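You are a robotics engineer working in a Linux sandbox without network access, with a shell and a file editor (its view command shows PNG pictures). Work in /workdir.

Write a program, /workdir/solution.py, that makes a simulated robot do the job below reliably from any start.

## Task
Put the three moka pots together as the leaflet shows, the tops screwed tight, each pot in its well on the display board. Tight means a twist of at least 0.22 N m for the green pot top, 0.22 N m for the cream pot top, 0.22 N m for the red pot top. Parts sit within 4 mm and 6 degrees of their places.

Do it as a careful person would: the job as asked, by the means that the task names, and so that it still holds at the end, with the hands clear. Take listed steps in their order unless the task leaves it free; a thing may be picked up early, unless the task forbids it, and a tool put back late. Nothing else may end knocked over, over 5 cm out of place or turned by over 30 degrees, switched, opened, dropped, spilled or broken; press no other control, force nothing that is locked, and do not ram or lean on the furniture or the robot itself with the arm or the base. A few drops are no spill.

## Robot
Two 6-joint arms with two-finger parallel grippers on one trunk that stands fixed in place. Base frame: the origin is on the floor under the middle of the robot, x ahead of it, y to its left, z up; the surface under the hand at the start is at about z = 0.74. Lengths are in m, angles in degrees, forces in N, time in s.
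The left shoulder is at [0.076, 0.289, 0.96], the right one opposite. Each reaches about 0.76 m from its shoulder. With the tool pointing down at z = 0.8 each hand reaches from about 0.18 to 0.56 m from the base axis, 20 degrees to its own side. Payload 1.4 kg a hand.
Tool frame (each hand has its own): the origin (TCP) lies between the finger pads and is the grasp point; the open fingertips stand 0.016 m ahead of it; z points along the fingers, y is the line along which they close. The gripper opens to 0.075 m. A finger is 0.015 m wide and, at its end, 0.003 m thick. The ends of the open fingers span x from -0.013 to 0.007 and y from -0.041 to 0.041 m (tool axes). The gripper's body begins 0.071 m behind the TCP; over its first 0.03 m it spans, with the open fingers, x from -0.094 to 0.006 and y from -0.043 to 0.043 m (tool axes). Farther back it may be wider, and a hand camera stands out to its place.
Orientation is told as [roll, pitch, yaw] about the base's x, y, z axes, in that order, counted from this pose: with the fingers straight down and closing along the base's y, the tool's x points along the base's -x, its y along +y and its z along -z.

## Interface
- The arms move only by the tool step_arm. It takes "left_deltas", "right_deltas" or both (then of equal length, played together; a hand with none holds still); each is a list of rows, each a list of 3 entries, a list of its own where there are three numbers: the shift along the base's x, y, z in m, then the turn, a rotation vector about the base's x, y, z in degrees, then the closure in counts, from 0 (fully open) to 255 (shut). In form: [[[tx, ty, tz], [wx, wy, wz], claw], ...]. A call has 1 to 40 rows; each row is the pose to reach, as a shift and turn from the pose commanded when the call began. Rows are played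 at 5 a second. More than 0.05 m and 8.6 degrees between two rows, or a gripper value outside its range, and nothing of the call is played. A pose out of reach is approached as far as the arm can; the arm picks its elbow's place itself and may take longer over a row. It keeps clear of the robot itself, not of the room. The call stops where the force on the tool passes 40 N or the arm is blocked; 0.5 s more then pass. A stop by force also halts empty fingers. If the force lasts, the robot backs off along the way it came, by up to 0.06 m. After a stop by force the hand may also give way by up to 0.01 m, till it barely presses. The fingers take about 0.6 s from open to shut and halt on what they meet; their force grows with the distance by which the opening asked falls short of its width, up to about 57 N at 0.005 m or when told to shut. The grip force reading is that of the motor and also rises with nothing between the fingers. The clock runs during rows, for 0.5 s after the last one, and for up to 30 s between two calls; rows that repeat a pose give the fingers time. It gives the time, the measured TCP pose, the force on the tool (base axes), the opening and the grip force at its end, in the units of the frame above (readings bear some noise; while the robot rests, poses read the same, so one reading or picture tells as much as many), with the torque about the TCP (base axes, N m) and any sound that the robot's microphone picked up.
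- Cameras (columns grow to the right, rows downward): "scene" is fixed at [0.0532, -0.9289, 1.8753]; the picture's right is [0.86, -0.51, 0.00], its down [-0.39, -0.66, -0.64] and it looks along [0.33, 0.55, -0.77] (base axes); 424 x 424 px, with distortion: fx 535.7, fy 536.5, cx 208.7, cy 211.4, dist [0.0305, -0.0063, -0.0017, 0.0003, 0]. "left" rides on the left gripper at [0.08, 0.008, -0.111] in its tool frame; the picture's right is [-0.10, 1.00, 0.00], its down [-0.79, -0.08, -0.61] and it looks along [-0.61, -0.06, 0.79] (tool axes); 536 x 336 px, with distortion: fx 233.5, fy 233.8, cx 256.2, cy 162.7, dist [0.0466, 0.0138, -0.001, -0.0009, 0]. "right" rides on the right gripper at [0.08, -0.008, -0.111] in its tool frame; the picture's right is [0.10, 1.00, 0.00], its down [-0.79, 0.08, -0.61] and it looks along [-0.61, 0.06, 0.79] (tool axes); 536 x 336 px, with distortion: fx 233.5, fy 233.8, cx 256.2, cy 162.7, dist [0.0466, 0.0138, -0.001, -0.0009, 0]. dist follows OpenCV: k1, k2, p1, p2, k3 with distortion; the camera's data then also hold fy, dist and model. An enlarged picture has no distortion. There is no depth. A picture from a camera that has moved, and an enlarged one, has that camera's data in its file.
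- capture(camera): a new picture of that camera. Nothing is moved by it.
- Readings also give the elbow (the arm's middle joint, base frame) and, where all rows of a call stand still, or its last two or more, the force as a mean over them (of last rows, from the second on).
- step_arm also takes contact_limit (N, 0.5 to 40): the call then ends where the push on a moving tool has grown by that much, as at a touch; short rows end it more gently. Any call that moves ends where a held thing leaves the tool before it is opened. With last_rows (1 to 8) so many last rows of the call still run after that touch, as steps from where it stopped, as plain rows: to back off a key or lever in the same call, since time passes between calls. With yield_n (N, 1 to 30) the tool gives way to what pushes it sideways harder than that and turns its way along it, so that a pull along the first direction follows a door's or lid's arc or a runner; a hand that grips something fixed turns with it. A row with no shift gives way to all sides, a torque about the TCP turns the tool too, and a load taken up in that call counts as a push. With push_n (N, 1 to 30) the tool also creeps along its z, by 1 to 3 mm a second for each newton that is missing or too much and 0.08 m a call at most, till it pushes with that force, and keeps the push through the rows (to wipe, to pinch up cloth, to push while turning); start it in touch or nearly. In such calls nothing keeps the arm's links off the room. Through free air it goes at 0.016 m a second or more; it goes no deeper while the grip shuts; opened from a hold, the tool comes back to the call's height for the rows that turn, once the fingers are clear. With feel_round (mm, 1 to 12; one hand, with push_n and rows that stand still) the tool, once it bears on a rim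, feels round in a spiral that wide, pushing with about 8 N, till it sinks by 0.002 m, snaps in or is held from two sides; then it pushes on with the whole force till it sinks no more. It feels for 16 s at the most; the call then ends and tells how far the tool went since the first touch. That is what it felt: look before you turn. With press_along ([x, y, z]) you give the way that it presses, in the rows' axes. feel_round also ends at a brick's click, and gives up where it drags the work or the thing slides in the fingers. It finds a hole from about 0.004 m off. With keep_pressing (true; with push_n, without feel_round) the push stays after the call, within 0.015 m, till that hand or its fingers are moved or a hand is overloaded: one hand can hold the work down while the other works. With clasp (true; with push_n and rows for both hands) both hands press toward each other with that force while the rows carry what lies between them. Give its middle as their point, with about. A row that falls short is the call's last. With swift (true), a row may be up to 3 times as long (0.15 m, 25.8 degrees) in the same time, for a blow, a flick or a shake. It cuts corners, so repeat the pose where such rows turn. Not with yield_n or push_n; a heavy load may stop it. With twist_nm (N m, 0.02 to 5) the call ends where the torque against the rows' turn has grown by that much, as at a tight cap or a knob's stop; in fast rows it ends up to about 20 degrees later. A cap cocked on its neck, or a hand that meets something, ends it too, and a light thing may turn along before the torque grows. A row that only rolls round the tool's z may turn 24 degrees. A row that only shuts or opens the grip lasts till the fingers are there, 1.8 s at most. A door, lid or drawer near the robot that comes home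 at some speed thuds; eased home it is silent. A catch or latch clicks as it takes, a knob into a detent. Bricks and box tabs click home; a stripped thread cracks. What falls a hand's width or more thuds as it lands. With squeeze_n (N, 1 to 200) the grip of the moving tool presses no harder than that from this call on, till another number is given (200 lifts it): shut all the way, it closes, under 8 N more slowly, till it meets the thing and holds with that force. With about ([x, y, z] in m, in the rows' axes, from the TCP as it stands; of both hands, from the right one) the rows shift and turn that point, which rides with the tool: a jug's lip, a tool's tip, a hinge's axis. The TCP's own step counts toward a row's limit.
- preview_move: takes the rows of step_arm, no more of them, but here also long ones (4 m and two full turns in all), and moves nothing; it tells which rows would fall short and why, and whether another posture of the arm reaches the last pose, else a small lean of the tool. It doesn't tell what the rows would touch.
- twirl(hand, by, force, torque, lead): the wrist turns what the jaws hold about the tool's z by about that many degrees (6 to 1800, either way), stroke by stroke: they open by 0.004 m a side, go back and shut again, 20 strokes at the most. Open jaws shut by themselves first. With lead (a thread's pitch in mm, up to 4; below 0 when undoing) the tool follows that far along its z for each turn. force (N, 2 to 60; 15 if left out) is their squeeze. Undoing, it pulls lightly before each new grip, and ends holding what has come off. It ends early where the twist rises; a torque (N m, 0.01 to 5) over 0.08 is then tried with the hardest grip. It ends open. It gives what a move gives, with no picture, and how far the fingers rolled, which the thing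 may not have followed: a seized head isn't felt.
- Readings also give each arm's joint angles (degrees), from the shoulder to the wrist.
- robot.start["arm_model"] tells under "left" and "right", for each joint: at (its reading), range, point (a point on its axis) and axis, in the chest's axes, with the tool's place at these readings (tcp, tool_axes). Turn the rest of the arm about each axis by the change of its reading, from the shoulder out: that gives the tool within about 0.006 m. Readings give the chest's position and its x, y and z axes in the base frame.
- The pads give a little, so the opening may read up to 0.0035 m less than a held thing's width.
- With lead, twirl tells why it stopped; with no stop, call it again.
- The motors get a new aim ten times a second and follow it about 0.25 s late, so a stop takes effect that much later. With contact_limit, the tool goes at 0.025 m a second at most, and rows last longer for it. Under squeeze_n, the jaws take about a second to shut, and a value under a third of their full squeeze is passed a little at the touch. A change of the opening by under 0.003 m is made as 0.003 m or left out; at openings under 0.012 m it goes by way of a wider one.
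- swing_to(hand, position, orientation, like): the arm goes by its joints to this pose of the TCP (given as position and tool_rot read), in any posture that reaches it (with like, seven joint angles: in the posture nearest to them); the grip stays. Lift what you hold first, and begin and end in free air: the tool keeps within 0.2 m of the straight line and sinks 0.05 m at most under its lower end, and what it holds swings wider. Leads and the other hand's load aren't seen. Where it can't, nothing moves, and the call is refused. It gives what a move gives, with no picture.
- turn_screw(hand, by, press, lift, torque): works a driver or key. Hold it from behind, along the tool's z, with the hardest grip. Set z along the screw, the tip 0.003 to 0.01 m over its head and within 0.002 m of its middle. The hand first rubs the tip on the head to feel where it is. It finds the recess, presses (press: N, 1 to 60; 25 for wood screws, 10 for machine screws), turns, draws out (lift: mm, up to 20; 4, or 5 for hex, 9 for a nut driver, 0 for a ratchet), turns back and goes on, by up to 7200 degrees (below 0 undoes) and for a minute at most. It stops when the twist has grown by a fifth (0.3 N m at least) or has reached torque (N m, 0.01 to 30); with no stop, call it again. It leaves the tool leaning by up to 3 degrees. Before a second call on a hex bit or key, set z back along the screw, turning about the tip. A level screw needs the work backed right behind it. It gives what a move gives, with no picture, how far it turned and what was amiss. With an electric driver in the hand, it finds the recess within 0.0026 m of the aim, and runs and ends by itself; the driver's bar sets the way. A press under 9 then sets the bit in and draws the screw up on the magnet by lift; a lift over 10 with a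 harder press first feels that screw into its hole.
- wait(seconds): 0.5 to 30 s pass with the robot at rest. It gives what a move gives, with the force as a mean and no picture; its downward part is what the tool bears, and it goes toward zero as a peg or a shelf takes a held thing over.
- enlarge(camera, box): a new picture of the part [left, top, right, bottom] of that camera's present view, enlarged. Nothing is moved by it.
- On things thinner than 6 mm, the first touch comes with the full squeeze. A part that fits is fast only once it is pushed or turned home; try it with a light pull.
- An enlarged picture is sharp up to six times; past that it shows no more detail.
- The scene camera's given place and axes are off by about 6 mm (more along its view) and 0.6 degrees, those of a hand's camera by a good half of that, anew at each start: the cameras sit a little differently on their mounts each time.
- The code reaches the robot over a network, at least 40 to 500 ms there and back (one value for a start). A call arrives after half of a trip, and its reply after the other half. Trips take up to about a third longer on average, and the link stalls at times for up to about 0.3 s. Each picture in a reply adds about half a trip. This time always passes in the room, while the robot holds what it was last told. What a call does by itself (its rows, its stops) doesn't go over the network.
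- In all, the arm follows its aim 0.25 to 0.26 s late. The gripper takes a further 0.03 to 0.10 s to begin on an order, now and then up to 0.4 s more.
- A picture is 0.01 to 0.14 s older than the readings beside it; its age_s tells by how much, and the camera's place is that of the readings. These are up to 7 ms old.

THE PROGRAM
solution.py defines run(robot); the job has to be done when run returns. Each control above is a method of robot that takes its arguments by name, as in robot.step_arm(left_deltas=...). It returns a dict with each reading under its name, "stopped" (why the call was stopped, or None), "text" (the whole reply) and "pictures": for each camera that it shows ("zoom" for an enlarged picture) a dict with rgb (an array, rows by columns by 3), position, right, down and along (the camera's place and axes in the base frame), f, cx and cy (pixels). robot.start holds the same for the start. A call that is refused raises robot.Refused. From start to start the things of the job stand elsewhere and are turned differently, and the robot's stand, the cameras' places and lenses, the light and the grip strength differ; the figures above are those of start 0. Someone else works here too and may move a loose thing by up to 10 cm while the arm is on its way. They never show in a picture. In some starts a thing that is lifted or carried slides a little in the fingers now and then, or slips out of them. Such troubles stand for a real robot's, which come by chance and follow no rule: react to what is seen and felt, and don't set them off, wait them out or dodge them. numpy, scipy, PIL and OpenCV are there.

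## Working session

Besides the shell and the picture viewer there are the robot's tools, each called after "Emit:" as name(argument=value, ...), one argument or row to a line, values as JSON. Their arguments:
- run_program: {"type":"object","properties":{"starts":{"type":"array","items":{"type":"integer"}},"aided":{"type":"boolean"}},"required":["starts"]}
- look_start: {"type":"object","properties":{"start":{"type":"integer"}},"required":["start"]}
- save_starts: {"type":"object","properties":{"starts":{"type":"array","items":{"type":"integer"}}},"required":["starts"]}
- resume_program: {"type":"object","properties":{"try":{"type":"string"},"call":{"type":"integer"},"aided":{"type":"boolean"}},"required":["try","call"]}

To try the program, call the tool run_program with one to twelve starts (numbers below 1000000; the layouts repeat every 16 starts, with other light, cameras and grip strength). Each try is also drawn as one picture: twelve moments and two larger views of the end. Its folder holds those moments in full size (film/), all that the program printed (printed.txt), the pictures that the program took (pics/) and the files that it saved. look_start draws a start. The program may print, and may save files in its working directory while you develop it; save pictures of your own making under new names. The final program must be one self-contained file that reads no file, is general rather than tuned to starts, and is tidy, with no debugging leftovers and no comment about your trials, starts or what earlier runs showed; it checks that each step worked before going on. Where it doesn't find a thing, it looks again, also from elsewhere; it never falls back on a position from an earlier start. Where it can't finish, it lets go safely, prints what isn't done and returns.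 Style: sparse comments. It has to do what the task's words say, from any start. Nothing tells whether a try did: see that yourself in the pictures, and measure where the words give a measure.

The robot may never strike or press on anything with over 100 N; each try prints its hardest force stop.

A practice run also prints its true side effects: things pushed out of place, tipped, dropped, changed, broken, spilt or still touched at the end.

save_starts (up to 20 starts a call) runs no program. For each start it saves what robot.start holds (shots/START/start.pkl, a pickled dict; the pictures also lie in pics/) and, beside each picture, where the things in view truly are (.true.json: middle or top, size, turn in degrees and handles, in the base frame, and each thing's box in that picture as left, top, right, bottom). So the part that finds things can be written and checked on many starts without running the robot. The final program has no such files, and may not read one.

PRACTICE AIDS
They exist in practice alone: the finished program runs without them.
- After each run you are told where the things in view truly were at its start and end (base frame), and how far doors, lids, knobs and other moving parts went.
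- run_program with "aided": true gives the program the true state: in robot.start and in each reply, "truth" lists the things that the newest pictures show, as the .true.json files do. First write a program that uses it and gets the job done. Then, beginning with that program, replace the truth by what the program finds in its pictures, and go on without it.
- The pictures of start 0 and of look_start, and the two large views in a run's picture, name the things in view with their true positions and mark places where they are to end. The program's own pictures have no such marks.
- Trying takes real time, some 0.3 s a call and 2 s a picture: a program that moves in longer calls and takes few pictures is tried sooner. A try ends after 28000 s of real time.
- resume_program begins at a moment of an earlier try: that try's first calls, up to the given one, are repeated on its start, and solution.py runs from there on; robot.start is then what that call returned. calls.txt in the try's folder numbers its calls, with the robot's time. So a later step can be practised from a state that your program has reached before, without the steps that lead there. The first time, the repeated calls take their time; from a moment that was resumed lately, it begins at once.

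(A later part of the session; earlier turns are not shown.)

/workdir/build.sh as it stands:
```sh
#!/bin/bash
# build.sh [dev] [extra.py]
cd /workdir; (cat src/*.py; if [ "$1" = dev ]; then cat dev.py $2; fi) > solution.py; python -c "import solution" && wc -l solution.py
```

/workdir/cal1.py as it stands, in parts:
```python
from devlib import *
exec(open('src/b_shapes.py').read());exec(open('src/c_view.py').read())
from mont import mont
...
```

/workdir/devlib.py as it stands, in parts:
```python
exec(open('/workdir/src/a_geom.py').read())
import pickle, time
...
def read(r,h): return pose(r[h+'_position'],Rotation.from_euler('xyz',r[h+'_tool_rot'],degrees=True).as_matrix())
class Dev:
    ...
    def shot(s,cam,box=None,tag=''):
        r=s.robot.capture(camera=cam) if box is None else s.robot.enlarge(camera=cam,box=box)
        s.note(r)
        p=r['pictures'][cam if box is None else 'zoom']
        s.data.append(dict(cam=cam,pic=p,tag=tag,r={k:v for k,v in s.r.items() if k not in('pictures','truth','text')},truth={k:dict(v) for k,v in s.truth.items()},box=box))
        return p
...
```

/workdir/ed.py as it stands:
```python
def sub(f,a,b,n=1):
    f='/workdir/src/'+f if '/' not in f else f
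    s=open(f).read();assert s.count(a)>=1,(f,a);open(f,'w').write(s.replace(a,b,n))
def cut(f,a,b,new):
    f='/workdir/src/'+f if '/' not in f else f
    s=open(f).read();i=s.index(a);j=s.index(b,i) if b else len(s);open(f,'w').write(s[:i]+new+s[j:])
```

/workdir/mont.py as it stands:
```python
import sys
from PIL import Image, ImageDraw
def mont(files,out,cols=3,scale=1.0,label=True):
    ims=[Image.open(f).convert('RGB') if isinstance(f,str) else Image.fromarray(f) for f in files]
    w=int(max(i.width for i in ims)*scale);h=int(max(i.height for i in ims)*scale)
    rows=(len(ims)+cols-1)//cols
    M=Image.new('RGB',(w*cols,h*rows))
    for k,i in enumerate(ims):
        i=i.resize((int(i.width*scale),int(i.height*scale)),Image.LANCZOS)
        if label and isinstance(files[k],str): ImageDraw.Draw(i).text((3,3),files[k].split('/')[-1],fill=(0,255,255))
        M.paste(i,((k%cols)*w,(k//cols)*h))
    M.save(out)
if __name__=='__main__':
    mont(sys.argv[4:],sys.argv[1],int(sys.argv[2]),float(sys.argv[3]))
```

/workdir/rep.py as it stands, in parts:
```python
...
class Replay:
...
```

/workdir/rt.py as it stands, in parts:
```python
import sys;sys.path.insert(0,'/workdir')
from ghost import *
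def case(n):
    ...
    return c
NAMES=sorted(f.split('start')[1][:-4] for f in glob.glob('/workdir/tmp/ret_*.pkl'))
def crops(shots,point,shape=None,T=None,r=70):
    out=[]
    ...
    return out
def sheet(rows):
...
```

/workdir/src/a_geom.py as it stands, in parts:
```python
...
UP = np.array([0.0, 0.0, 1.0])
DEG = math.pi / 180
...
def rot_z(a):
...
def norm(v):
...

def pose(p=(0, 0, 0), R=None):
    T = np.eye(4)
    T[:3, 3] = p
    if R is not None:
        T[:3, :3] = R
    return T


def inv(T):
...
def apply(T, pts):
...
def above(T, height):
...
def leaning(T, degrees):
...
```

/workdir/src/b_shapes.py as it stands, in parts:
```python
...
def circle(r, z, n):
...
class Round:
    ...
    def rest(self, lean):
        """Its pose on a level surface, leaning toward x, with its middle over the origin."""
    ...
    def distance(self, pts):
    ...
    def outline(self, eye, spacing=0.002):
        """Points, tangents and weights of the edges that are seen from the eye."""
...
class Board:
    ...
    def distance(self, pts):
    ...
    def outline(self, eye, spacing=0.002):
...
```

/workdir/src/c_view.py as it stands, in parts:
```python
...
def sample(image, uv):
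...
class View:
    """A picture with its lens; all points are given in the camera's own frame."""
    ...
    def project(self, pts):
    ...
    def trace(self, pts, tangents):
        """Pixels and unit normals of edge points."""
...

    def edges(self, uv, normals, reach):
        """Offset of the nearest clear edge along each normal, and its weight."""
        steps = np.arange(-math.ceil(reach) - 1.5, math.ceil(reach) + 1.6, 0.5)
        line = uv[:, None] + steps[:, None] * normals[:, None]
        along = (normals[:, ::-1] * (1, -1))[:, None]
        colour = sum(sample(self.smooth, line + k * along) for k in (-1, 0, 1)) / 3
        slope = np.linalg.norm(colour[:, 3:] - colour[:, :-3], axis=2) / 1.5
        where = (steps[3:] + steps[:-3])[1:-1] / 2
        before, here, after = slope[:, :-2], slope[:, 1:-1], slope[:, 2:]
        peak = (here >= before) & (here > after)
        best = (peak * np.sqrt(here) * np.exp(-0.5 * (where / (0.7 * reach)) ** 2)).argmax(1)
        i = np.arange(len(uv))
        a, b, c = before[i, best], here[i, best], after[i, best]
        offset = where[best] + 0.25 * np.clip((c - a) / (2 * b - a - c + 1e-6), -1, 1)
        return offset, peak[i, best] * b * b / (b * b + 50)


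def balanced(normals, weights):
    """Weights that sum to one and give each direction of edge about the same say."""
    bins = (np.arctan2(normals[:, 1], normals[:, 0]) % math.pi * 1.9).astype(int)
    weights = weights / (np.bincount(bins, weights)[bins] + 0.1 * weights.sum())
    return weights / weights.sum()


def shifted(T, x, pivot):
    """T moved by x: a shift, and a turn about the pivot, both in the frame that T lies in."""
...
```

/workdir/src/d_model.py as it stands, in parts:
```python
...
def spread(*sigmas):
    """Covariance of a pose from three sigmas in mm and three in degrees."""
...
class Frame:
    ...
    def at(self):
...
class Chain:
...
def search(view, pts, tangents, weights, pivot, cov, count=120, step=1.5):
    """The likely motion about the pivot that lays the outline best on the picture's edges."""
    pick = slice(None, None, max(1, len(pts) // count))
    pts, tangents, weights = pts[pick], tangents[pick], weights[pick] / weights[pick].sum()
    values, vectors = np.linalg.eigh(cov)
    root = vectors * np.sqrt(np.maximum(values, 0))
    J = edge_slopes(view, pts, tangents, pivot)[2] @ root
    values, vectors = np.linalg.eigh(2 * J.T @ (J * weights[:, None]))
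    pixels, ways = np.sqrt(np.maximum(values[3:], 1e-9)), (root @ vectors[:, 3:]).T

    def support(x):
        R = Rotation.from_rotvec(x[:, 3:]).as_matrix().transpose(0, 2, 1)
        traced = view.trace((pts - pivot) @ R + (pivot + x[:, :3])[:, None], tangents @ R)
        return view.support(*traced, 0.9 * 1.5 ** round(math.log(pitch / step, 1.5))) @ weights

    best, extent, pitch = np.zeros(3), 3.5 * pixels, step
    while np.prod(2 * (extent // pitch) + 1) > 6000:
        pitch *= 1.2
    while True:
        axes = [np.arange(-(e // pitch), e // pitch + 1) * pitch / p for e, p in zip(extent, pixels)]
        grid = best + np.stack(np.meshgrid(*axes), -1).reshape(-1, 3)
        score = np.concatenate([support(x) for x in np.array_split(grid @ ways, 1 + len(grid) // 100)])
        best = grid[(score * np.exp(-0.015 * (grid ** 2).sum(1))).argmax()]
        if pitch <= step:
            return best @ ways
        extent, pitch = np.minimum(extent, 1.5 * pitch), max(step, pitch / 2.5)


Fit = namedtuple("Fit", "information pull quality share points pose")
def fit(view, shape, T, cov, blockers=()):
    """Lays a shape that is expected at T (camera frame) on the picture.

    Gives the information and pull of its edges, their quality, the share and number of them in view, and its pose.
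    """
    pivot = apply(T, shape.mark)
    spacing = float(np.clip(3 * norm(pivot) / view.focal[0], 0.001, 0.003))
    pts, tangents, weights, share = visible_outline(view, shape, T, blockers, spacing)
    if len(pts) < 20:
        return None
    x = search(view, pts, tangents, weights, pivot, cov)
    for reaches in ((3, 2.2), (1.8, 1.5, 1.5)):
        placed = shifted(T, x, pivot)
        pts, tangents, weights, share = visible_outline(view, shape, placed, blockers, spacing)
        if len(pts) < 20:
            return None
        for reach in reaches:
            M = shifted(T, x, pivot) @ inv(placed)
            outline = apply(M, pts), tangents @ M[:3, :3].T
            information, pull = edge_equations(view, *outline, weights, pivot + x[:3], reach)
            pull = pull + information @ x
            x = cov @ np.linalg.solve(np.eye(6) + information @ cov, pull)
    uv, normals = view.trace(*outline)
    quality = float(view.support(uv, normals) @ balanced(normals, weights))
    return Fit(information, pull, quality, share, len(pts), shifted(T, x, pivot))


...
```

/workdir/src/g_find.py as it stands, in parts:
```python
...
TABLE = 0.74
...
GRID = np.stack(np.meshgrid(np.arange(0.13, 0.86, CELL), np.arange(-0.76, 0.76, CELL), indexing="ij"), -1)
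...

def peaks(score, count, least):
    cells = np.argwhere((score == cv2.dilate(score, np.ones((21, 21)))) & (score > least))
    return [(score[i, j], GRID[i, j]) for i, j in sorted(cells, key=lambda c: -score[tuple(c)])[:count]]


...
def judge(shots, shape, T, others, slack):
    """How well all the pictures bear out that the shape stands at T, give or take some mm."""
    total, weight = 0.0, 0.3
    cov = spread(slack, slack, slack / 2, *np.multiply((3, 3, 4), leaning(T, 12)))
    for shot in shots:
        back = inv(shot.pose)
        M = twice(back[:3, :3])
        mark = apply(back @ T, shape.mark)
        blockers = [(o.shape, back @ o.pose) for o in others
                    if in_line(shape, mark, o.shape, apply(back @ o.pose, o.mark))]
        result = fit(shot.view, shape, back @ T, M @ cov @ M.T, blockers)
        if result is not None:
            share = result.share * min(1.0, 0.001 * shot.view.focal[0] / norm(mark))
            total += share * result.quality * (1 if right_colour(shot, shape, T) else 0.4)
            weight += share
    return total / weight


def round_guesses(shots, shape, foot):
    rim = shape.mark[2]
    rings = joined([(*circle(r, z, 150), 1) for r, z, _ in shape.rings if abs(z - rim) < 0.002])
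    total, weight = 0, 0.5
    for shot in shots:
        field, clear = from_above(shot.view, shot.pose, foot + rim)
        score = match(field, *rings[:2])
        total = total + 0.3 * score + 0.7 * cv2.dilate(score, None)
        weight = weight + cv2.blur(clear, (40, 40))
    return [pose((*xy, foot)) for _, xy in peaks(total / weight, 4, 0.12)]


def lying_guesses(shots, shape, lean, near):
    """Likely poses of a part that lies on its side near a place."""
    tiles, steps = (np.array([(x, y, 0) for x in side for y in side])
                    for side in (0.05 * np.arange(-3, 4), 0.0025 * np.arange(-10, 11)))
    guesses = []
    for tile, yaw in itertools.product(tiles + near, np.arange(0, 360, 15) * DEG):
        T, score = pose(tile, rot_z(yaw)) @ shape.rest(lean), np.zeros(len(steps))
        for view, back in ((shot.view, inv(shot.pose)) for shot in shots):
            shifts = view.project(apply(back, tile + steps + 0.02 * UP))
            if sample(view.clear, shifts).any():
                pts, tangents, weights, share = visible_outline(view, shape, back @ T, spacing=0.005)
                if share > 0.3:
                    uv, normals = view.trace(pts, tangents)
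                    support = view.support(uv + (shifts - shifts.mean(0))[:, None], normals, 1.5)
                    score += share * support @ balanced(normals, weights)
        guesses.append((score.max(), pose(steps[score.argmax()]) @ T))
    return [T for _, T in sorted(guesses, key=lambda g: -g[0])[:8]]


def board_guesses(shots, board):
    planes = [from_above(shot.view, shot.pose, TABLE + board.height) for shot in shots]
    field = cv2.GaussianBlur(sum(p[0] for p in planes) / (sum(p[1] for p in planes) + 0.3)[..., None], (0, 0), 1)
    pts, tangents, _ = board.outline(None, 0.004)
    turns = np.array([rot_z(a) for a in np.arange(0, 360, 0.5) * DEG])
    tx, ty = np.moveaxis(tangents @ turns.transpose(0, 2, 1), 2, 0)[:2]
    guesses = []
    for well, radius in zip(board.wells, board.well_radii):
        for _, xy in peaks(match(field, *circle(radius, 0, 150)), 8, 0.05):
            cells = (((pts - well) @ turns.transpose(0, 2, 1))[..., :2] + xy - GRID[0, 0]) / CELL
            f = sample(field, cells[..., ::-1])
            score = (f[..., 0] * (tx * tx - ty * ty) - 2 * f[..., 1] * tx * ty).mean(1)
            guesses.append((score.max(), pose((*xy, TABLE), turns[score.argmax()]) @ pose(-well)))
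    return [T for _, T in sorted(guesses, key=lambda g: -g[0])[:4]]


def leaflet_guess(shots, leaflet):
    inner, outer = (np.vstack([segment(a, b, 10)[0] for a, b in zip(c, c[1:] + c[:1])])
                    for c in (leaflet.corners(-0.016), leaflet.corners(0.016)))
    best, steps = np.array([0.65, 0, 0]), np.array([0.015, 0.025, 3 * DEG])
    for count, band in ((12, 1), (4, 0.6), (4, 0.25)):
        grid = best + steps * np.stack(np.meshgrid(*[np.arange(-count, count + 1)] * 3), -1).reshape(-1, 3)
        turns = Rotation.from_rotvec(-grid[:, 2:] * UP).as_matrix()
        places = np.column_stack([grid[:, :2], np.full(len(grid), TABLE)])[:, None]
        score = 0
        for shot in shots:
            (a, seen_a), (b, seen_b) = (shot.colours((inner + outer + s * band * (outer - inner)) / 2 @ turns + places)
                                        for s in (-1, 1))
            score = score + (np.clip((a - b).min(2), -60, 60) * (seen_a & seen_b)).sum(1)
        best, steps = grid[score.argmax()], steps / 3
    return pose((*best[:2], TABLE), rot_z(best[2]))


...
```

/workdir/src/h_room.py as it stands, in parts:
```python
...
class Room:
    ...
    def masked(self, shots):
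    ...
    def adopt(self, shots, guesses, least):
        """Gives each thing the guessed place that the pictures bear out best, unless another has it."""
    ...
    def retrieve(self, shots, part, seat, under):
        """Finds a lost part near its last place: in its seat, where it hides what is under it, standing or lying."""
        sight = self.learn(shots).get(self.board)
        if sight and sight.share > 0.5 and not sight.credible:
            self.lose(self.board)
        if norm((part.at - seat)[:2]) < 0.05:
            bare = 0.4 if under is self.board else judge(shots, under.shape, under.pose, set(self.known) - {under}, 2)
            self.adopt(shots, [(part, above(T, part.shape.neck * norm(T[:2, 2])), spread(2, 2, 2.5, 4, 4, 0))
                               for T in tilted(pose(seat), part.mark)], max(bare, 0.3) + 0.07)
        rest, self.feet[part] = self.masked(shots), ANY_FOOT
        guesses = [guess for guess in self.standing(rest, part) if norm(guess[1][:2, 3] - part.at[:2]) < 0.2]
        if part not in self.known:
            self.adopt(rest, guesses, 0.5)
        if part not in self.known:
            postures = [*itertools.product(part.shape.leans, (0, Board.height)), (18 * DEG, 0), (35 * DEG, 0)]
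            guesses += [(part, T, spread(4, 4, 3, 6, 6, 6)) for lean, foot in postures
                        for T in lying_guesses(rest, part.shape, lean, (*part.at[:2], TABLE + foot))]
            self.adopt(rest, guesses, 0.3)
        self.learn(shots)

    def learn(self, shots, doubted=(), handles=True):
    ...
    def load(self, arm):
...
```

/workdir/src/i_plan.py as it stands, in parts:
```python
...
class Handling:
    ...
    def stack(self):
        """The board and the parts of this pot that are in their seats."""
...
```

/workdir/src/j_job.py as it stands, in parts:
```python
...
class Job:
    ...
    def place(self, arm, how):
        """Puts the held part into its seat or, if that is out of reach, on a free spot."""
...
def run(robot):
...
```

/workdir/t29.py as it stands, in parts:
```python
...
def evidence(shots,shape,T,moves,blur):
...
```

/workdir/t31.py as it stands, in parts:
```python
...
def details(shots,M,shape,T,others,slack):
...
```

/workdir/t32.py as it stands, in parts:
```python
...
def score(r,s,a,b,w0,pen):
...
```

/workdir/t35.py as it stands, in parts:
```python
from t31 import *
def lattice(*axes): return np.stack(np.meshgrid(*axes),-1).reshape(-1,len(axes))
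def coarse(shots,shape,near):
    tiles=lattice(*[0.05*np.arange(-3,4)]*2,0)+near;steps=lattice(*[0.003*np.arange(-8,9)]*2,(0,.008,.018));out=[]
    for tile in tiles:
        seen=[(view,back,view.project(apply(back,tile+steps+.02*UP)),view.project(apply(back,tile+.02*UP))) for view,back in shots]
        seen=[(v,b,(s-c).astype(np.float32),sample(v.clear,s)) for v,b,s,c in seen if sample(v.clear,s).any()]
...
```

```bash
cd /workdir && cp -r src src_bak5 && cat > tmp/e.py <<'EOF'
from ed import *
sub('src/a_geom.py','''def pose(p=(0, 0, 0), R=None):''','''def lattice(*axes):
    return np.stack(np.meshgrid(*axes), -1).reshape(-1, len(axes))


def pose(p=(0, 0, 0), R=None):''')
sub('src/d_model.py','best + np.stack(np.meshgrid(*axes), -1).reshape(-1, 3)','best + lattice(*axes)')
sub('src/g_find.py','steps * np.stack(np.meshgrid(*[np.arange(-count, count + 1)] * 3), -1).reshape(-1, 3)','steps * lattice(*[np.arange(-count, count + 1)] * 3)')
s=open('src/g_find.py').read();a=s.index('def lying_guesses');b=s.index('def board_guesses')
s=s[:a]+'''def evidence(views, shape, T, moves, blur):
    """How well the pictures together show the shape at T after each of these motions about its middle."""
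    pivot, total = apply(T, shape.mark / 2), np.zeros(len(moves))
    nudged = [shifted(T, nudge, pivot) for nudge in 1e-4 * np.eye(6)]
    for view, back in views:
        pts, tangents, weights = shape.outline(inv(back @ T)[:3, 3], 0.005)
        uv, normals = view.trace(apply(back @ T, pts), tangents @ (back @ T)[:3, :3].T)
        slopes = (view.project([apply(back @ P, pts) for P in nudged]) - uv) / 1e-4
        uv = uv + np.tensordot(moves, slopes, 1)
        total += (view.support(uv, normals, blur) * sample(view.clear, uv)) @ balanced(normals, weights)
    return total


def polished(views, shape, T):
    """The pose near T that all the pictures bear out best, with its score."""
    moves = np.random.default_rng(0).normal(size=(7, 200, 6)) @ np.sqrt(spread(4, 4, 4, 10, 10, 10))
    for some, size in zip(moves, 0.7 ** np.arange(7)):
        scores = evidence(views, shape, T, size * some, 0.7 + 1.5 * size)
        T = shifted(T, size * some[scores.argsort()[-4:]].mean(0), apply(T, shape.mark / 2))
        T = above(T, max(0, TABLE - 0.002 - apply(T, shape.skin)[:, 2].min()))
    return scores.max(), T


def lying_guesses(shots, shape, near):
    """Likely poses of a part that leans or lies on its side near a place."""
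    views, guesses = [(shot.view, inv(shot.pose)) for shot in shots], []
    moves = lattice(*[0.003 * np.arange(-8, 9)] * 2, (0, 0.008, Board.height), 0, 0, 0)
    postures = DEG * lattice(range(0, 360, 15), np.arange(20, max([0.7, *shape.leans]) / DEG + 10, 20))
    for tile in lattice(*[0.05 * np.arange(-3, 4)] * 2, 0) + (*near[:2], TABLE):
        some = [(view, back) for view, back in views
                if sample(view.clear, view.project(apply(back, tile + moves[:, :3]))).any()]
        for yaw, lean in postures:
            T = pose(tile, rot_z(yaw)) @ shape.rest(lean)
            scores = evidence(some, shape, T, moves, 1.5)
            guesses.append((scores.max(), pose(moves[scores.argmax(), :3]) @ T))
    return best_of([polished(views, shape, T) for T in best_of(guesses, 200)], 3)


'''+s[b:]
s=s.replace('''def peaks(score''','''def best_of(scored, count):
    return [item for _, item in sorted(scored, key=lambda pair: -pair[0])[:count]]


def peaks(score''')
s=s.replace("    return [T for _, T in sorted(guesses, key=lambda g: -g[0])[:4]]","    return best_of(guesses, 4)")
s=s.replace("    return [(score[i, j], GRID[i, j]) for i, j in sorted(cells, key=lambda c: -score[tuple(c)])[:count]]","    return best_of([(score[i, j], GRID[i, j]) for i, j in cells], count)")
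s=s.replace("for _, xy in peaks(","for xy in peaks(")
open('src/g_find.py','w').write(s)
sub('src/h_room.py','''            postures = [*itertools.product(part.shape.leans, (0, Board.height)), (18 * DEG, 0), (35 * DEG, 0)]
            guesses += [(part, T, spread(4, 4, 3, 6, 6, 6)) for lean, foot in postures
                        for T in lying_guesses(rest, part.shape, lean, (*part.at[:2], TABLE + foot))]
''','''            guesses += [(part, T, spread(4, 4, 3, 6, 6, 6)) for T in lying_guesses(rest, part.shape, part.at)]
''')
EOF
PYTHONPATH=. python tmp/e.py && grep -n "peaks(" src/*.py && cat > t27.py <<'EOF'
from rt import *
J=off.judge;sc=[];P=off.polished;ps=[]
def j(shots,shape,T,*a):
    s=J(shots,shape,T,*a);sc.append((s,T));return s
def p(*a):
    r=P(*a);ps.append(r);return r
off.judge=j;off.polished=p
for n in (sys.argv[1:] if sys.argv[1] not in '01' else NAMES[int(sys.argv[1])::2]):
    room,shots,part,seat,under,tr=case(n);sc.clear();ps.clear();t0=time.time();room.retrieve(shots,part,seat,under)
    mid=part.shape.height/2*UP;c=apply(pickle.load(open(f'tmp/true_{n}.pkl','rb')),mid) if os.path.exists(f'tmp/true_{n}.pkl') else tr['centre']
    d=lambda T:norm(apply(T,mid)-c)*1e3
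    gb=lambda L:(max([s for s,T in L if d(T)<22],default=0),max([s for s,T in L if d(T)>30],default=0))
    print(n,part.shape.kind,part in room.known,'d %.0f tilt %.0f/%.0f good %.2f bad %.2f polished %.2f %.2f %.0fs'%(d(part.pose),math.acos(part.pose[2,2])/DEG,tr['tilt'],*gb(sc),*gb(ps),time.time()-t0),[i for i,(s,T) in enumerate(ps) if d(T)<5][:4],'WRONG'*int(d(part.pose)>22),flush=True)
EOF
export OMP_NUM_THREADS=1; (python t27.py 0 > tmp/o0 2>&1 & python t27.py 1 > tmp/o1 2>&1; wait); sort tmp/o0 tmp/o1
```

```text
src/g_find.py:44:def peaks(score, count, least):
src/g_find.py:128:    return [pose((*xy, foot)) for xy in peaks(vacant(GRID, shape, others) * total / weight, 4, 0.12)]
src/g_find.py:177:        for xy in peaks(match(field, *circle(radius, 0, 150)), 8, 0.05):
Still running in the background as job /tmp/bash_jobs.1000/7ff092410696 (pid 5049).
```

```bash
cd /workdir && sort tmp/o0 tmp/o1
```

```text
102_54 funnel True d 7 tilt 0/0 good 0.71 bad 0.20 polished 2.29 1.57 87s [] 
102_70 funnel True d 6 tilt 0/0 good 0.54 bad 0.27 polished 0.00 0.00 8s [] 
102_82 funnel True d 6 tilt 0/0 good 0.85 bad 0.36 polished 0.00 0.00 4s [] 
103_38 boiler True d 2 tilt 0/0 good 0.68 bad 0.00 polished 0.00 0.00 7s [] 
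103_60 funnel True d 0 tilt 62/62 good 0.64 bad 0.19 polished 3.39 1.81 88s [0, 1, 19, 32] 
103_76 funnel True d 0 tilt 60/60 good 0.75 bad 0.24 polished 4.55 1.91 76s [0, 1, 2, 4] 
103_93 funnel True d 0 tilt 73/73 good 0.64 bad 0.27 polished 3.87 1.97 72s [0, 1, 2, 3] 
104_48 funnel True d 0 tilt 41/41 good 0.69 bad 0.22 polished 2.59 1.88 86s [0, 1, 5, 10] 
104_60 funnel True d 3 tilt 1/1 good 0.77 bad 0.22 polished 0.00 0.00 8s [] 
104_76 funnel True d 0 tilt 72/72 good 0.67 bad 0.31 polished 2.91 1.80 71s [0, 3, 7, 8] 
105_53 funnel True d 7 tilt 0/0 good 0.74 bad 0.27 polished 0.00 0.00 8s [] 
105_69 funnel True d 0 tilt 61/61 good 0.71 bad 0.26 polished 4.16 1.58 80s [0, 1, 2, 3] 
105_85 funnel True d 7 tilt 0/0 good 0.67 bad 0.31 polished 0.00 0.00 8s [] 
106_56 funnel True d 7 tilt 0/0 good 0.80 bad 0.20 polished 0.00 0.00 8s [] 
106_72 funnel True d 6 tilt 0/0 good 0.80 bad 0.20 polished 0.00 0.00 9s [] 
106_88 funnel True d 7 tilt 0/0 good 0.77 bad 0.37 polished 0.00 0.00 8s [] 
107_105 funnel True d 103 tilt 65/52 good 0.00 bad 0.40 polished 0.00 1.51 82s [] WRONG
107_53 funnel True d 5 tilt 0/0 good 0.71 bad 0.22 polished 0.00 0.00 8s [] 
107_69 funnel True d 73 tilt 0/53 good 0.00 bad 0.36 polished 1.54 2.20 84s [194] WRONG
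107_81 funnel True d 6 tilt 0/0 good 0.62 bad 0.33 polished 1.92 1.84 73s [] 
107_95 funnel True d 0 tilt 52/52 good 0.52 bad 0.36 polished 2.09 1.81 84s [103] 
108_109 funnel True d 284 tilt 79/60 good 0.00 bad 0.75 polished 0.00 1.42 91s [] WRONG
108_51 funnel True d 1 tilt 60/60 good 0.66 bad 0.20 polished 1.82 1.39 88s [0, 126, 157] 
108_63 funnel True d 0 tilt 88/88 good 0.51 bad 0.26 polished 2.65 1.71 82s [0, 1, 4, 7] 
108_85 funnel True d 0 tilt 49/49 good 0.74 bad 0.33 polished 2.83 1.50 72s [0, 1, 2, 3] 
108_99 funnel True d 0 tilt 60/60 good 0.64 bad 0.16 polished 2.39 1.50 89s [0, 31, 51, 90] 
141_56 funnel True d 210 tilt 56/60 good 0.00 bad 0.52 polished 1.62 2.06 85s [12, 45] WRONG
```

```bash
cd /workdir && cat > t36.py <<'EOF'
from rt import *
from t31 import details
P=off.polished;ps=[]
def p(*a):
    r=P(*a);ps.append(r);return r
off.polished=p;rows=[]
for n in sys.argv[1:]:
    room,shots,part,seat,under,tr=case(n);room.learn(shots);M=room.masked(shots);ps.clear();print(n,'last',part.at*1e3)
    if os.path.exists(f'tmp/ps_{n}.pkl'): ps+=pickle.load(open(f'tmp/ps_{n}.pkl','rb'))
    else: off.lying_guesses(M,part.shape,part.at);pickle.dump(ps,open(f'tmp/ps_{n}.pkl','wb'))
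    mid=part.shape.height/2*UP;c=apply(pickle.load(open(f'tmp/true_{n}.pkl','rb')),mid);d=lambda T:norm(apply(T,mid)-c)*1e3
    L=sorted(ps,key=lambda p:-p[0])
    for s,T in [p for p in L if d(p[1])<22][:1]+[p for p in L if d(p[1])>30][:2]:
        rows.append(crops(M,apply(T,mid),part.shape,T,60));sk=apply(T,part.shape.skin);D=details(shots,M,part.shape,T,room.known,1)
        print('%.2f d%.0f'%(s,d(T)),apply(T,mid)*1e3,D[:,0],D[:,1],'low %.1f pen %.1f'%(sk[:,2].min()*1e3,1e3*min(o.shape.distance(apply(inv(o.pose),sk)).min() for o in room.known)))
sheet([[cv2.resize(x,None,fx=1.3,fy=1.3,interpolation=cv2.INTER_NEAREST) for x in r] for r in rows])
EOF
OMP_NUM_THREADS=1 python t36.py 141_56 108_109
```

```text
141_56 last [551.27 -25.86 740.94]
1.62 d1 [598.76  98.5  756.7 ] [0.57 0.59 0.   0.   0.43 0.48 0.   0.5 ] [1.   0.63 0.   0.   1.   1.   0.   0.75] low 739.8 pen 20.2
2.06 d214 [458.75 -63.04 756.69] [0.56 0.41 0.31 0.27 0.14 0.7  0.6  0.06] [0.9  0.8  0.92 0.9  0.81 0.9  0.93 0.89] low 738.0 pen -1.9
1.93 d192 [460.55 -34.07 757.07] [0.62 0.45 0.3  0.3  0.11 0.66 0.53 0.09] [0.9  0.8  0.92 0.92 0.69 0.85 0.86 0.69] low 738.4 pen -3.0
108_109 last [261.24 -43.18 755.59]
1.42 d284 [166.64 -39.85 775.54] [0.11 0.06 0.17 0.16 0.1  0.5  0.37 0.2 ] [0.77 0.82 0.93 0.94 0.65 0.93 0.94 0.94] low 752.4 pen -1.0
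1.33 d222 [229.45 -28.42 774.56] [0.02 0.01 0.29 0.29 0.09 0.44 0.39 0.11] [0.71 0.82 0.67 0.82 0.98 0.65 0.61 0.91] low 738.0 pen -11.6
```

View /workdir/tmp/a.png

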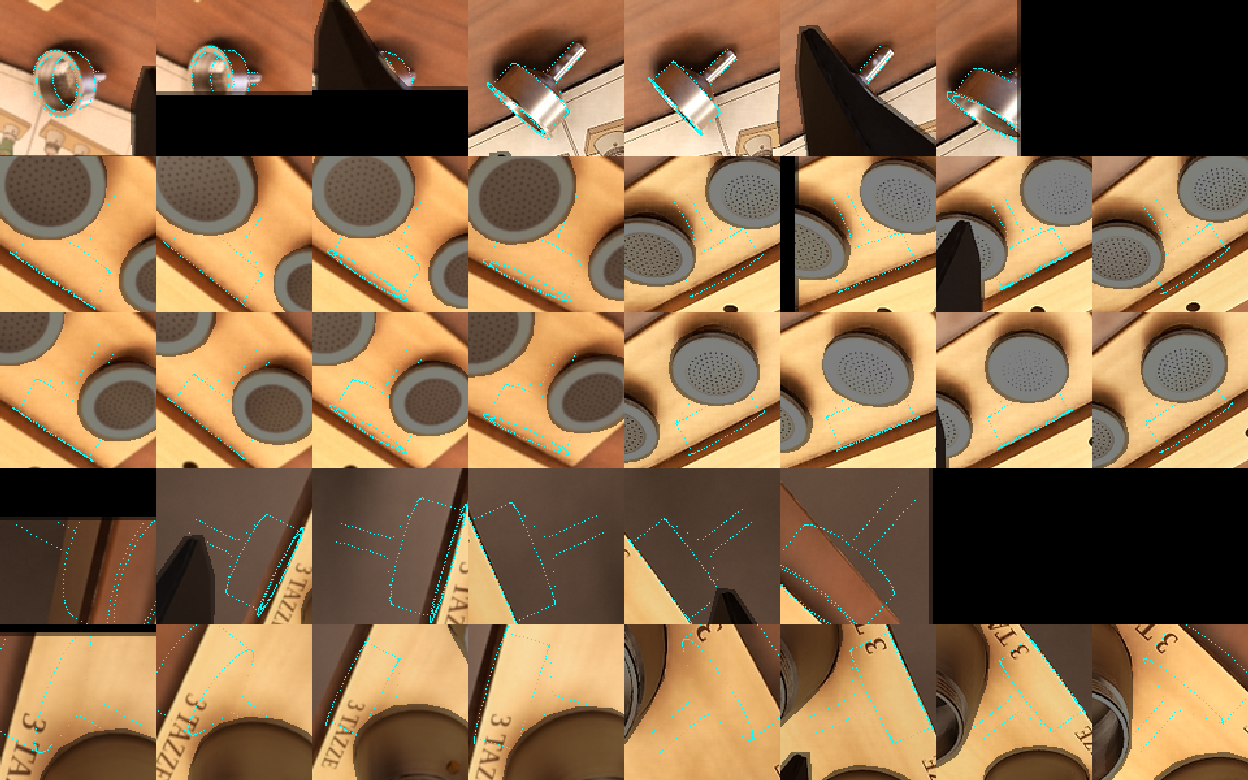

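```bash
cd /workdir && cat > tmp/e.py <<'EOF'
from ed import *
sub('src/c_view.py','''    bins = (np.arctan2(normals[:, 1], normals[:, 0]) % math.pi * 1.9).astype(int)
    weights = weights / (np.bincount(bins, weights)[bins] + 0.1 * weights.sum())
''','''    alike = np.maximum(4 * (normals @ normals.T) ** 2 - 3, 0)
    weights = weights / (alike @ weights + 0.05 * weights.sum())
''')
sub('src/g_find.py','''spread(slack, slack, slack / 2, *np.multiply((3, 3, 4), leaning(T, 12)))''','''spread(slack, slack, slack / 2, *[2 * leaning(T, 12)] * 3)''')
EOF
PYTHONPATH=. python tmp/e.py; rm tmp/ps_*; export OMP_NUM_THREADS=1; (python t27.py 141_56 107_105 107_69 107_95 108_63 102_54 > tmp/o0 2>&1 & python t27.py 104_48 104_76 108_51 108_85 103_93 107_81 > tmp/o1 2>&1; wait); sort tmp/o0 tmp/o1
```

```text
102_54 funnel True d 7 tilt 0/0 good 0.71 bad 0.20 polished 2.28 1.36 82s [] 
103_93 funnel True d 0 tilt 73/73 good 0.64 bad 0.26 polished 3.88 1.68 62s [0, 1, 2, 3] 
104_48 funnel True d 0 tilt 41/41 good 0.70 bad 0.22 polished 2.63 1.56 92s [0, 1, 5, 10] 
104_76 funnel True d 0 tilt 72/72 good 0.67 bad 0.31 polished 2.85 1.63 68s [0, 1, 6, 8] 
107_105 funnel True d 20 tilt 79/52 good 0.00 bad 0.33 polished 0.00 1.33 78s [] 
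107_69 funnel True d 73 tilt 0/53 good 0.00 bad 0.36 polished 1.43 1.83 83s [] WRONG
107_81 funnel True d 6 tilt 0/0 good 0.61 bad 0.32 polished 1.97 1.42 66s [] 
107_95 funnel True d 0 tilt 52/52 good 0.51 bad 0.34 polished 2.01 1.45 78s [101] 
108_51 funnel True d 1 tilt 60/60 good 0.67 bad 0.20 polished 1.82 1.18 88s [0, 112, 131] 
108_63 funnel True d 0 tilt 89/88 good 0.49 bad 0.26 polished 2.63 1.71 75s [0, 1, 4, 8] 
108_85 funnel True d 0 tilt 50/49 good 0.74 bad 0.33 polished 2.84 1.31 69s [0, 1, 2, 3] 
141_56 funnel True d 214 tilt 55/60 good 0.47 bad 0.52 polished 1.66 1.75 88s [4, 47] WRONG
```

```bash
cd /workdir && cat rep.py t14.py t23.py; for d in runs/03[2-4]*; do echo -n "$d $(ls $d/pics 2>/dev/null | wc -l); "; done
```

```text
# replay of a recorded try: replay(folder, upto picture, hook)
from off import *
import os
from PIL import Image
class End(BaseException): pass
class Replay:
    class Refused(Exception): pass
    def __init__(s,d,upto):
        s.start,s.rec=pickle.load(open(f'/workdir/runs/{d}/rec.pkl','rb'));s.i=0;s.upto=upto;s.last=None;s.p=0
        s.files=sorted([f for f in glob.glob(f'/workdir/runs/{d}/pics/*.png') if not os.path.basename(f).startswith('000_')],key=lambda f:int(os.path.basename(f).split('_')[0]))
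    def step_arm(s,**k):
        if s.i<len(s.rec) and s.rec[s.i][0]=='step_arm': s.last=s.rec[s.i][2];s.i+=1
        return s.last
    def capture(s,**k):
        while s.i<len(s.rec) and not s.rec[s.i][2]['pictures']: s.i+=1
        if s.i>=len(s.rec) or s.p>=s.upto: raise End
        r=s.rec[s.i][2];s.i+=1;s.p+=1;s.truth=r.get('truth')
        return {**r,'pictures':{c:{**p,'rgb':np.array(Image.open(s.files[p['rgb']-1]).convert('RGB'))} for c,p in r['pictures'].items()}}
    enlarge=capture
def overlay(room,shot,s=1):
    im=None;back=inv(shot.pose)
    for t,T,bl in shot.camera.in_view(shot.view,room.known) if shot.angles is None or shot.angles is shot.camera.parent.angles else [(t,back@t.pose,()) for t in room.known]:
        im=draw(shot.view,visible_outline(shot.view,t.shape,T,bl)[0],im,s)
    return im if im is not None else shot.view.rgb.astype(np.uint8)
def replay(d,upto,show=(),verbose=()):
    R=Replay(d,upto);job=Job(R);ims=[];learn=Room.learn
    def L(room,shots,*a,**k):
        r=learn(room,shots,*a,**k)
        if R.p in show and len(shots)==1:
            ims.append(overlay(room,shots[0],int(os.environ.get("S",1))));print(R.p,{t.shape.name:'%.2f %.2f %d'%s for t,s in r.items()})
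        job.shots=shots
        return r
    Room.learn=L
    try: job.work()
    except End: pass
    except Trouble as e: print(e)
    Room.learn=learn
    if ims:
        if os.path.exists('tmp/a.png'): os.remove('tmp/a.png')
        mont(ims,'tmp/a.png',min(3,len(ims)),1)
    return job
if __name__=="__main__" and len(sys.argv)>2:
    ps=list(map(int,sys.argv[2:]));replay(sys.argv[1],max(ps),ps)
def tname(n):
    k=n.split()[-1]
    return 'display board' if k=='board' else n if k not in KINDS else n.split()[0]+' '+k
def shots_at(d,ps):
    R=Replay(d,1e9);room=Room(R);tr={};p=0;want={}
    for k,kw,r in R.rec:
        if k=='step_arm': last=r
        if r['pictures']:
            p+=1
            if p<=max(ps):
                for x in r.get('truth') or (): tr[tname(x['name'])]=x
            if p in ps: want[p]=(kw['camera'],last,{**list(r['pictures'].values())[0],'rgb':np.array(Image.open(R.files[p-1]).convert('RGB'))})
    room.known=[t.put(tpose(tr[t.shape.name]),spread(1,1,.3,.05,.05,.5*(t is room.board))) for t in [room.board]+room.parts if t.shape.name in tr and tr[t.shape.name]['tilt']<5]
    shots=[]
    for p in ps:
        c,last,pic=want[p];a=room.arms[c=='right'];a.note(last);a.camera.picture=lambda box=None:View(pic);shots.append(Shot(a.picture(),a.camera));room.learn(shots[-1:])
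    room.learn(shots)
    return room,shots,tr
import sys;sys.path.insert(0,'/workdir')
from rep import *
import off
exec(open('/workdir/dev.py').read(),off.__dict__)
if os.environ.get('X'): exec(open('/workdir/'+os.environ['X']).read(),off.__dict__)
R=Replay(sys.argv[1],int(sys.argv[2]))
try: off.run(R)
except End: pass
print('\n'.join(l[:170] for l in off._log[-int(sys.argv[3]):]))
# survey stress: each part re-found under masks, and phantom score when it is absent
import sys;sys.path.insert(0,'/workdir')
from rep import *
import off
def stored(k):
    d=survey(k);room=Room(Fake(d['start']));v=unpack(d['mosaic']);room.scene.put(v.given,spread(6,6,6,.5,.5,.5))
    for a,q in zip(room.arms,d['q']): v.cover([apply(inv(v.given),c) for c in a.solids(q)])
    shots=[Shot(v,room.scene)];loose=room.things;room.identify(shots,loose)
    for a in room.arms:
        some=[]
        for h,gap,p in d['hand']:
            if h==a.name: a.camera.picture=lambda box=None:View(p);some.append(Shot(a.picture(),a.camera))
        room.calibrate(a,some);shots+=some
    room.identify(shots,loose);m=[t.shape.name for t in loose if t not in room.known]
    room.identify(shots,[t for t in loose if t not in room.known])
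    return room,shots,{n:T[:3,3] for n,T in d['truth'].items()},m
def replayed(r):
    R=Replay(r,1e9);job=Job(R);idf=Room.identify;S=[]
    def I(room,shots,wanted): idf(room,shots,wanted);S.append((shots,[t.shape.name for t in wanted]))
    Room.identify=I;job.survey();Room.identify=idf
    k=int(r.split('start')[1])%16
    tr={tshape(t['name']).name:tpose(t)[:3,3] for c in('scene','left','right') for t in json.load(open(f'/workdir/shots/{k}/pics/000_{c}.true.json'))['things']}
    return job.room,S[-1][0],tr,S[-1][1]
J=off.judge;sc=[]
def j(*a): s=J(*a);sc.append((s,a[2][:3,3]));return s
off.judge=j
for a in sys.argv[1:]:
    room,shots,tr,m=stored(int(a)) if a.isdigit() else replayed(a)
    out=[]
    wrong=[t.shape.name for t in room.parts if t not in room.known or (t.shape.name in tr and norm(t.at-tr[t.shape.name])>.035)]
    full=room.masked(shots);known=list(room.known)
    for t in room.parts:
        if t not in known or t.shape.size==1: continue
        at=t.at.copy();state=room.estimate.state()
        room.lose(t);rest=room.masked(shots);sc.clear();room.adopt(rest,room.standing(rest,t),9)
        good=max([s for s,p in sc if norm(p-at)<.015],default=0)
        sc.clear();room.adopt(full,[g for g in room.standing(full,t) if norm((g[1][:3,3]-at)[:2])>1.6*t.shape.radius],9);bad=max([s for s,p in sc],default=0)
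        if good<.4 or bad>.27: out.append('%s %.2f/%.2f'%(t.shape.name,good,bad))
        room.known=list(known);room.estimate.restore(*state)
    print(a,'late',m,'WRONG' if wrong else '',wrong,' | '.join(out),flush=True)
runs/032_start125 282; runs/032_start126 306; runs/032_start127 284; runs/032_start129 294; runs/032_start130 314; runs/032_start136 274; runs/033_start131 282; runs/033_start132 328; runs/033_start133 280; runs/033_start134 280; runs/033_start137 304; runs/033_start138 326; runs/034_start139 324; runs/034_start140 290; runs/034_start141 292; runs/034_start142 286; runs/034_start143 284; runs/034_start144 284; 
```

```bash
cd /workdir && cat > t37.py <<'EOF'
import sys;sys.path.insert(0,'/workdir')
from rep import *
import off,collections
sup=View.support;last={};rec=collections.defaultdict(list);bal=off.balanced;F=off.fit
def S(v,uv,n,blur=0.0): last['s']=r=sup(v,uv,n,blur);last['n']=n;return r
def B(n,w): last['w']=r=bal(n,w);last['w0']=w;return r
def old(normals,weights):
    bins = (np.arctan2(normals[:, 1], normals[:, 0]) % math.pi * 1.9).astype(int)
    weights = weights / (np.bincount(bins, weights)[bins] + 0.1 * weights.sum());return weights/weights.sum()
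def Fi(view,shape,*a):
    r=F(view,shape,*a)
    if r and sys._getframe(1).f_code.co_name=='measure':
        ways=last['w']*(circle(1,0,16)[0][:8,:2]@last['n'].T)**2
        rec[shape.kind].append((r.quality,(ways@last['s']/ways.sum(1)).min(),r.share,last['s']@old(last['n'],last['w0'])))
    return r
View.support=S;off.balanced=B;off.fit=Fi
R=Replay(sys.argv[1],1000);R.swing_to=lambda **k:R.last
try: off.run(R)
except End: print('end',R.p)
for k,v in rec.items():
    q,w,sh,o=np.array(v).T;m=(q>.28)&(sh>.25)
    print(k,m.sum(),'ratio pct',np.percentile((w/q)[m],(0,1,5,50)),'q',np.percentile(q[m],(1,5,50)),'new-old',np.percentile((q-o)[m],(0,1,50,99,100)))
EOF
export OMP_NUM_THREADS=1; (python t37.py 033_start131 > tmp/o0 2>&1 & python t37.py 032_start127 > tmp/o1 2>&1; wait); cat tmp/o0 tmp/o1
```

```text
all three pots are put together
board 98 ratio pct [0.66 0.77 0.85 0.95] q [0.49 0.71 0.91] new-old [-0.04 -0.04  0.    0.03  0.03]
boiler 213 ratio pct [0.67 0.74 0.81 0.93] q [0.38 0.46 0.62] new-old [-0.03 -0.01  0.    0.01  0.01]
lid 136 ratio pct [0.35 0.44 0.72 0.95] q [0.28 0.36 0.88] new-old [-0.05 -0.03 -0.    0.01  0.01]
funnel 153 ratio pct [0.02 0.7  0.82 0.94] q [0.45 0.48 0.66] new-old [-0.07 -0.03 -0.    0.02  0.02]
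plate 254 ratio pct [-0.19  0.46  0.7   0.94] q [0.3  0.44 0.72] new-old [-0.02 -0.02  0.    0.02  0.04]
top 156 ratio pct [0.7  0.76 0.77 0.92] q [0.3  0.35 0.66] new-old [-0.04 -0.03 -0.    0.01  0.01]
gripper 122 ratio pct [0.57 0.61 0.71 0.9 ] q [0.48 0.61 0.87] new-old [-0.06 -0.05 -0.01  0.04  0.05]
all three pots are put together
board 110 ratio pct [0.41 0.71 0.84 0.96] q [0.59 0.8  0.9 ] new-old [-0.04 -0.04  0.    0.03  0.03]
top 185 ratio pct [-0.35  0.59  0.74  0.91] q [0.32 0.38 0.64] new-old [-0.05 -0.04 -0.    0.01  0.01]
boiler 190 ratio pct [0.53 0.63 0.72 0.92] q [0.3  0.32 0.61] new-old [-0.02 -0.01  0.    0.02  0.02]
lid 157 ratio pct [0.43 0.61 0.82 0.96] q [0.36 0.62 0.87] new-old [-0.03 -0.02 -0.    0.03  0.05]
plate 263 ratio pct [-0.02  0.74  0.85  0.96] q [0.37 0.5  0.71] new-old [-0.03 -0.02  0.    0.01  0.02]
funnel 183 ratio pct [0.52 0.56 0.71 0.9 ] q [0.47 0.49 0.64] new-old [-0.04 -0.03 -0.    0.02  0.03]
gripper 123 ratio pct [0.52 0.55 0.7  0.88] q [0.43 0.6  0.87] new-old [-0.06 -0.06 -0.01  0.05  0.05]
```

```bash
cd /workdir && cat > tmp/e.py <<'EOF'
from ed import *
sub('src/c_view.py','''    def edges(self, uv, normals, reach):''','''    def quality(self, pts, tangents, weights):
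        """How well an outline lies on edges; edges of one direction alone count for little."""
        uv, normals = self.trace(pts, tangents)
        support, weights = self.support(uv, normals), balanced(normals, weights)
        by_direction = weights * (circle(1, 0, 9)[0][:, :2] @ normals.T) ** 2
        return float(min(support @ weights, 1.6 * (by_direction @ support / by_direction.sum(1)).min()))

    def edges(self, uv, normals, reach):''')
sub('src/d_model.py','''    uv, normals = view.trace(*outline)
    quality = float(view.support(uv, normals) @ balanced(normals, weights))
    return Fit(information, pull, quality, share,''','''    return Fit(information, pull, view.quality(*outline, weights), share,''')
sub('src/g_find.py','''    pivot, total = apply(T, shape.mark / 2), np.zeros(len(moves))''','''    pivot, total, share = apply(T, shape.mark / 2), np.zeros(len(moves)), 3''')
sub('src/g_find.py','''        total += (view.support(uv, normals, blur) * sample(view.clear, uv)) @ balanced(normals, weights)
    return total
''','''        weights = sample(view.clear, uv) * balanced(normals, weights)
        total, share = total + (view.support(uv, normals, blur) * weights).sum(1), share + weights.sum(1)
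    return total / share
''')
EOF
PYTHONPATH=. python tmp/e.py; export OMP_NUM_THREADS=1; (python t27.py 141_56 107_105 107_69 107_95 108_63 102_54 > tmp/o0 2>&1 & python t27.py 104_48 104_76 108_51 108_85 103_93 107_81 > tmp/o1 2>&1; wait); sort tmp/o0 tmp/o1
```

```text
102_54 funnel True d 7 tilt 0/0 good 0.71 bad 0.18 polished 0.31 0.16 101s [] 
103_93 funnel True d 0 tilt 73/73 good 0.64 bad 0.26 polished 0.35 0.19 83s [0, 10, 24, 37] 
104_48 funnel True d 0 tilt 41/41 good 0.69 bad 0.19 polished 0.31 0.18 105s [3, 4, 9, 13] 
104_76 funnel True d 0 tilt 72/72 good 0.68 bad 0.28 polished 0.28 0.24 78s [7, 11, 38, 41] 
107_105 funnel True d 22 tilt 65/52 good 0.41 bad 0.24 polished 0.21 0.19 90s [] 
107_69 funnel True d 28 tilt 64/53 good 0.38 bad 0.34 polished 0.21 0.20 92s [] WRONG
107_81 funnel True d 6 tilt 0/0 good 0.62 bad 0.32 polished 0.28 0.23 82s [] 
107_95 funnel True d 0 tilt 52/52 good 0.51 bad 0.29 polished 0.24 0.20 89s [171] 
108_51 funnel True d 0 tilt 60/60 good 0.67 bad 0.17 polished 0.27 0.18 96s [4, 104, 121, 162] 
108_63 funnel True d 0 tilt 88/88 good 0.48 bad 0.25 polished 0.28 0.20 95s [0, 1, 10, 13] 
108_85 funnel True d 0 tilt 49/49 good 0.74 bad 0.31 polished 0.35 0.18 79s [0, 1, 2, 3] 
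141_56 funnel True d 2 tilt 60/60 good 0.52 bad 0.28 polished 0.22 0.20 101s [1, 36] 
```

```bash
cd /workdir && cat > tmp/e.py <<'EOF'
from ed import *
sub('src/g_find.py','best_of(guesses, 200)], 3)','best_of(guesses, 200)], 20)')
sub('src/h_room.py','self.adopt(rest, guesses, 0.3)','self.adopt(rest, guesses, 0.35)')
EOF
PYTHONPATH=. python tmp/e.py; export OMP_NUM_THREADS=1; (python t23.py 16 18 20 22 24 26 28 30 > tmp/o0 2>&1 & python t23.py 17 19 21 23 25 27 29 31 > tmp/o1 2>&1; wait); sort tmp/o0 tmp/o1
```

```text
Still running in the background as job /tmp/bash_jobs.1000/627a8cc2e7de (pid 5415).
```

```bash
cd /workdir && sort tmp/o0 tmp/o1; ./build.sh dev; python undefined.py
```

```text
16 late []  [] large plate 0.72/0.38
17 late []  [] large plate 0.68/0.38
18 late []  [] small funnel 0.64/0.28 | small plate 0.69/0.32 | large plate 0.72/0.39
19 late []  [] large plate 0.70/0.34
20 late []  [] small funnel 0.57/0.30 | small plate 0.66/0.35 | large plate 0.66/0.40
21 late ['cream lid']  [] large plate 0.61/0.36
22 late []  [] small plate 0.75/0.27 | large funnel 0.59/0.27 | large plate 0.75/0.36
23 late []  [] small plate 0.70/0.32 | large plate 0.68/0.38
24 late []  [] 
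25 late []  [] 
26 late []  [] large plate 0.69/0.29
27 late []  [] large plate 0.69/0.35
28 late []  [] large boiler 0.55/0.29 | large plate 0.70/0.35
29 late []  [] small plate 0.71/0.31 | large plate 0.75/0.37
30 late []  [] small funnel 0.59/0.28 | large plate 0.70/0.36
31 late []  [] small funnel 0.59/0.30 | large plate 0.72/0.36
1955 solution.py
undefined set()
unused {'__getattr__'} {'told'}
```

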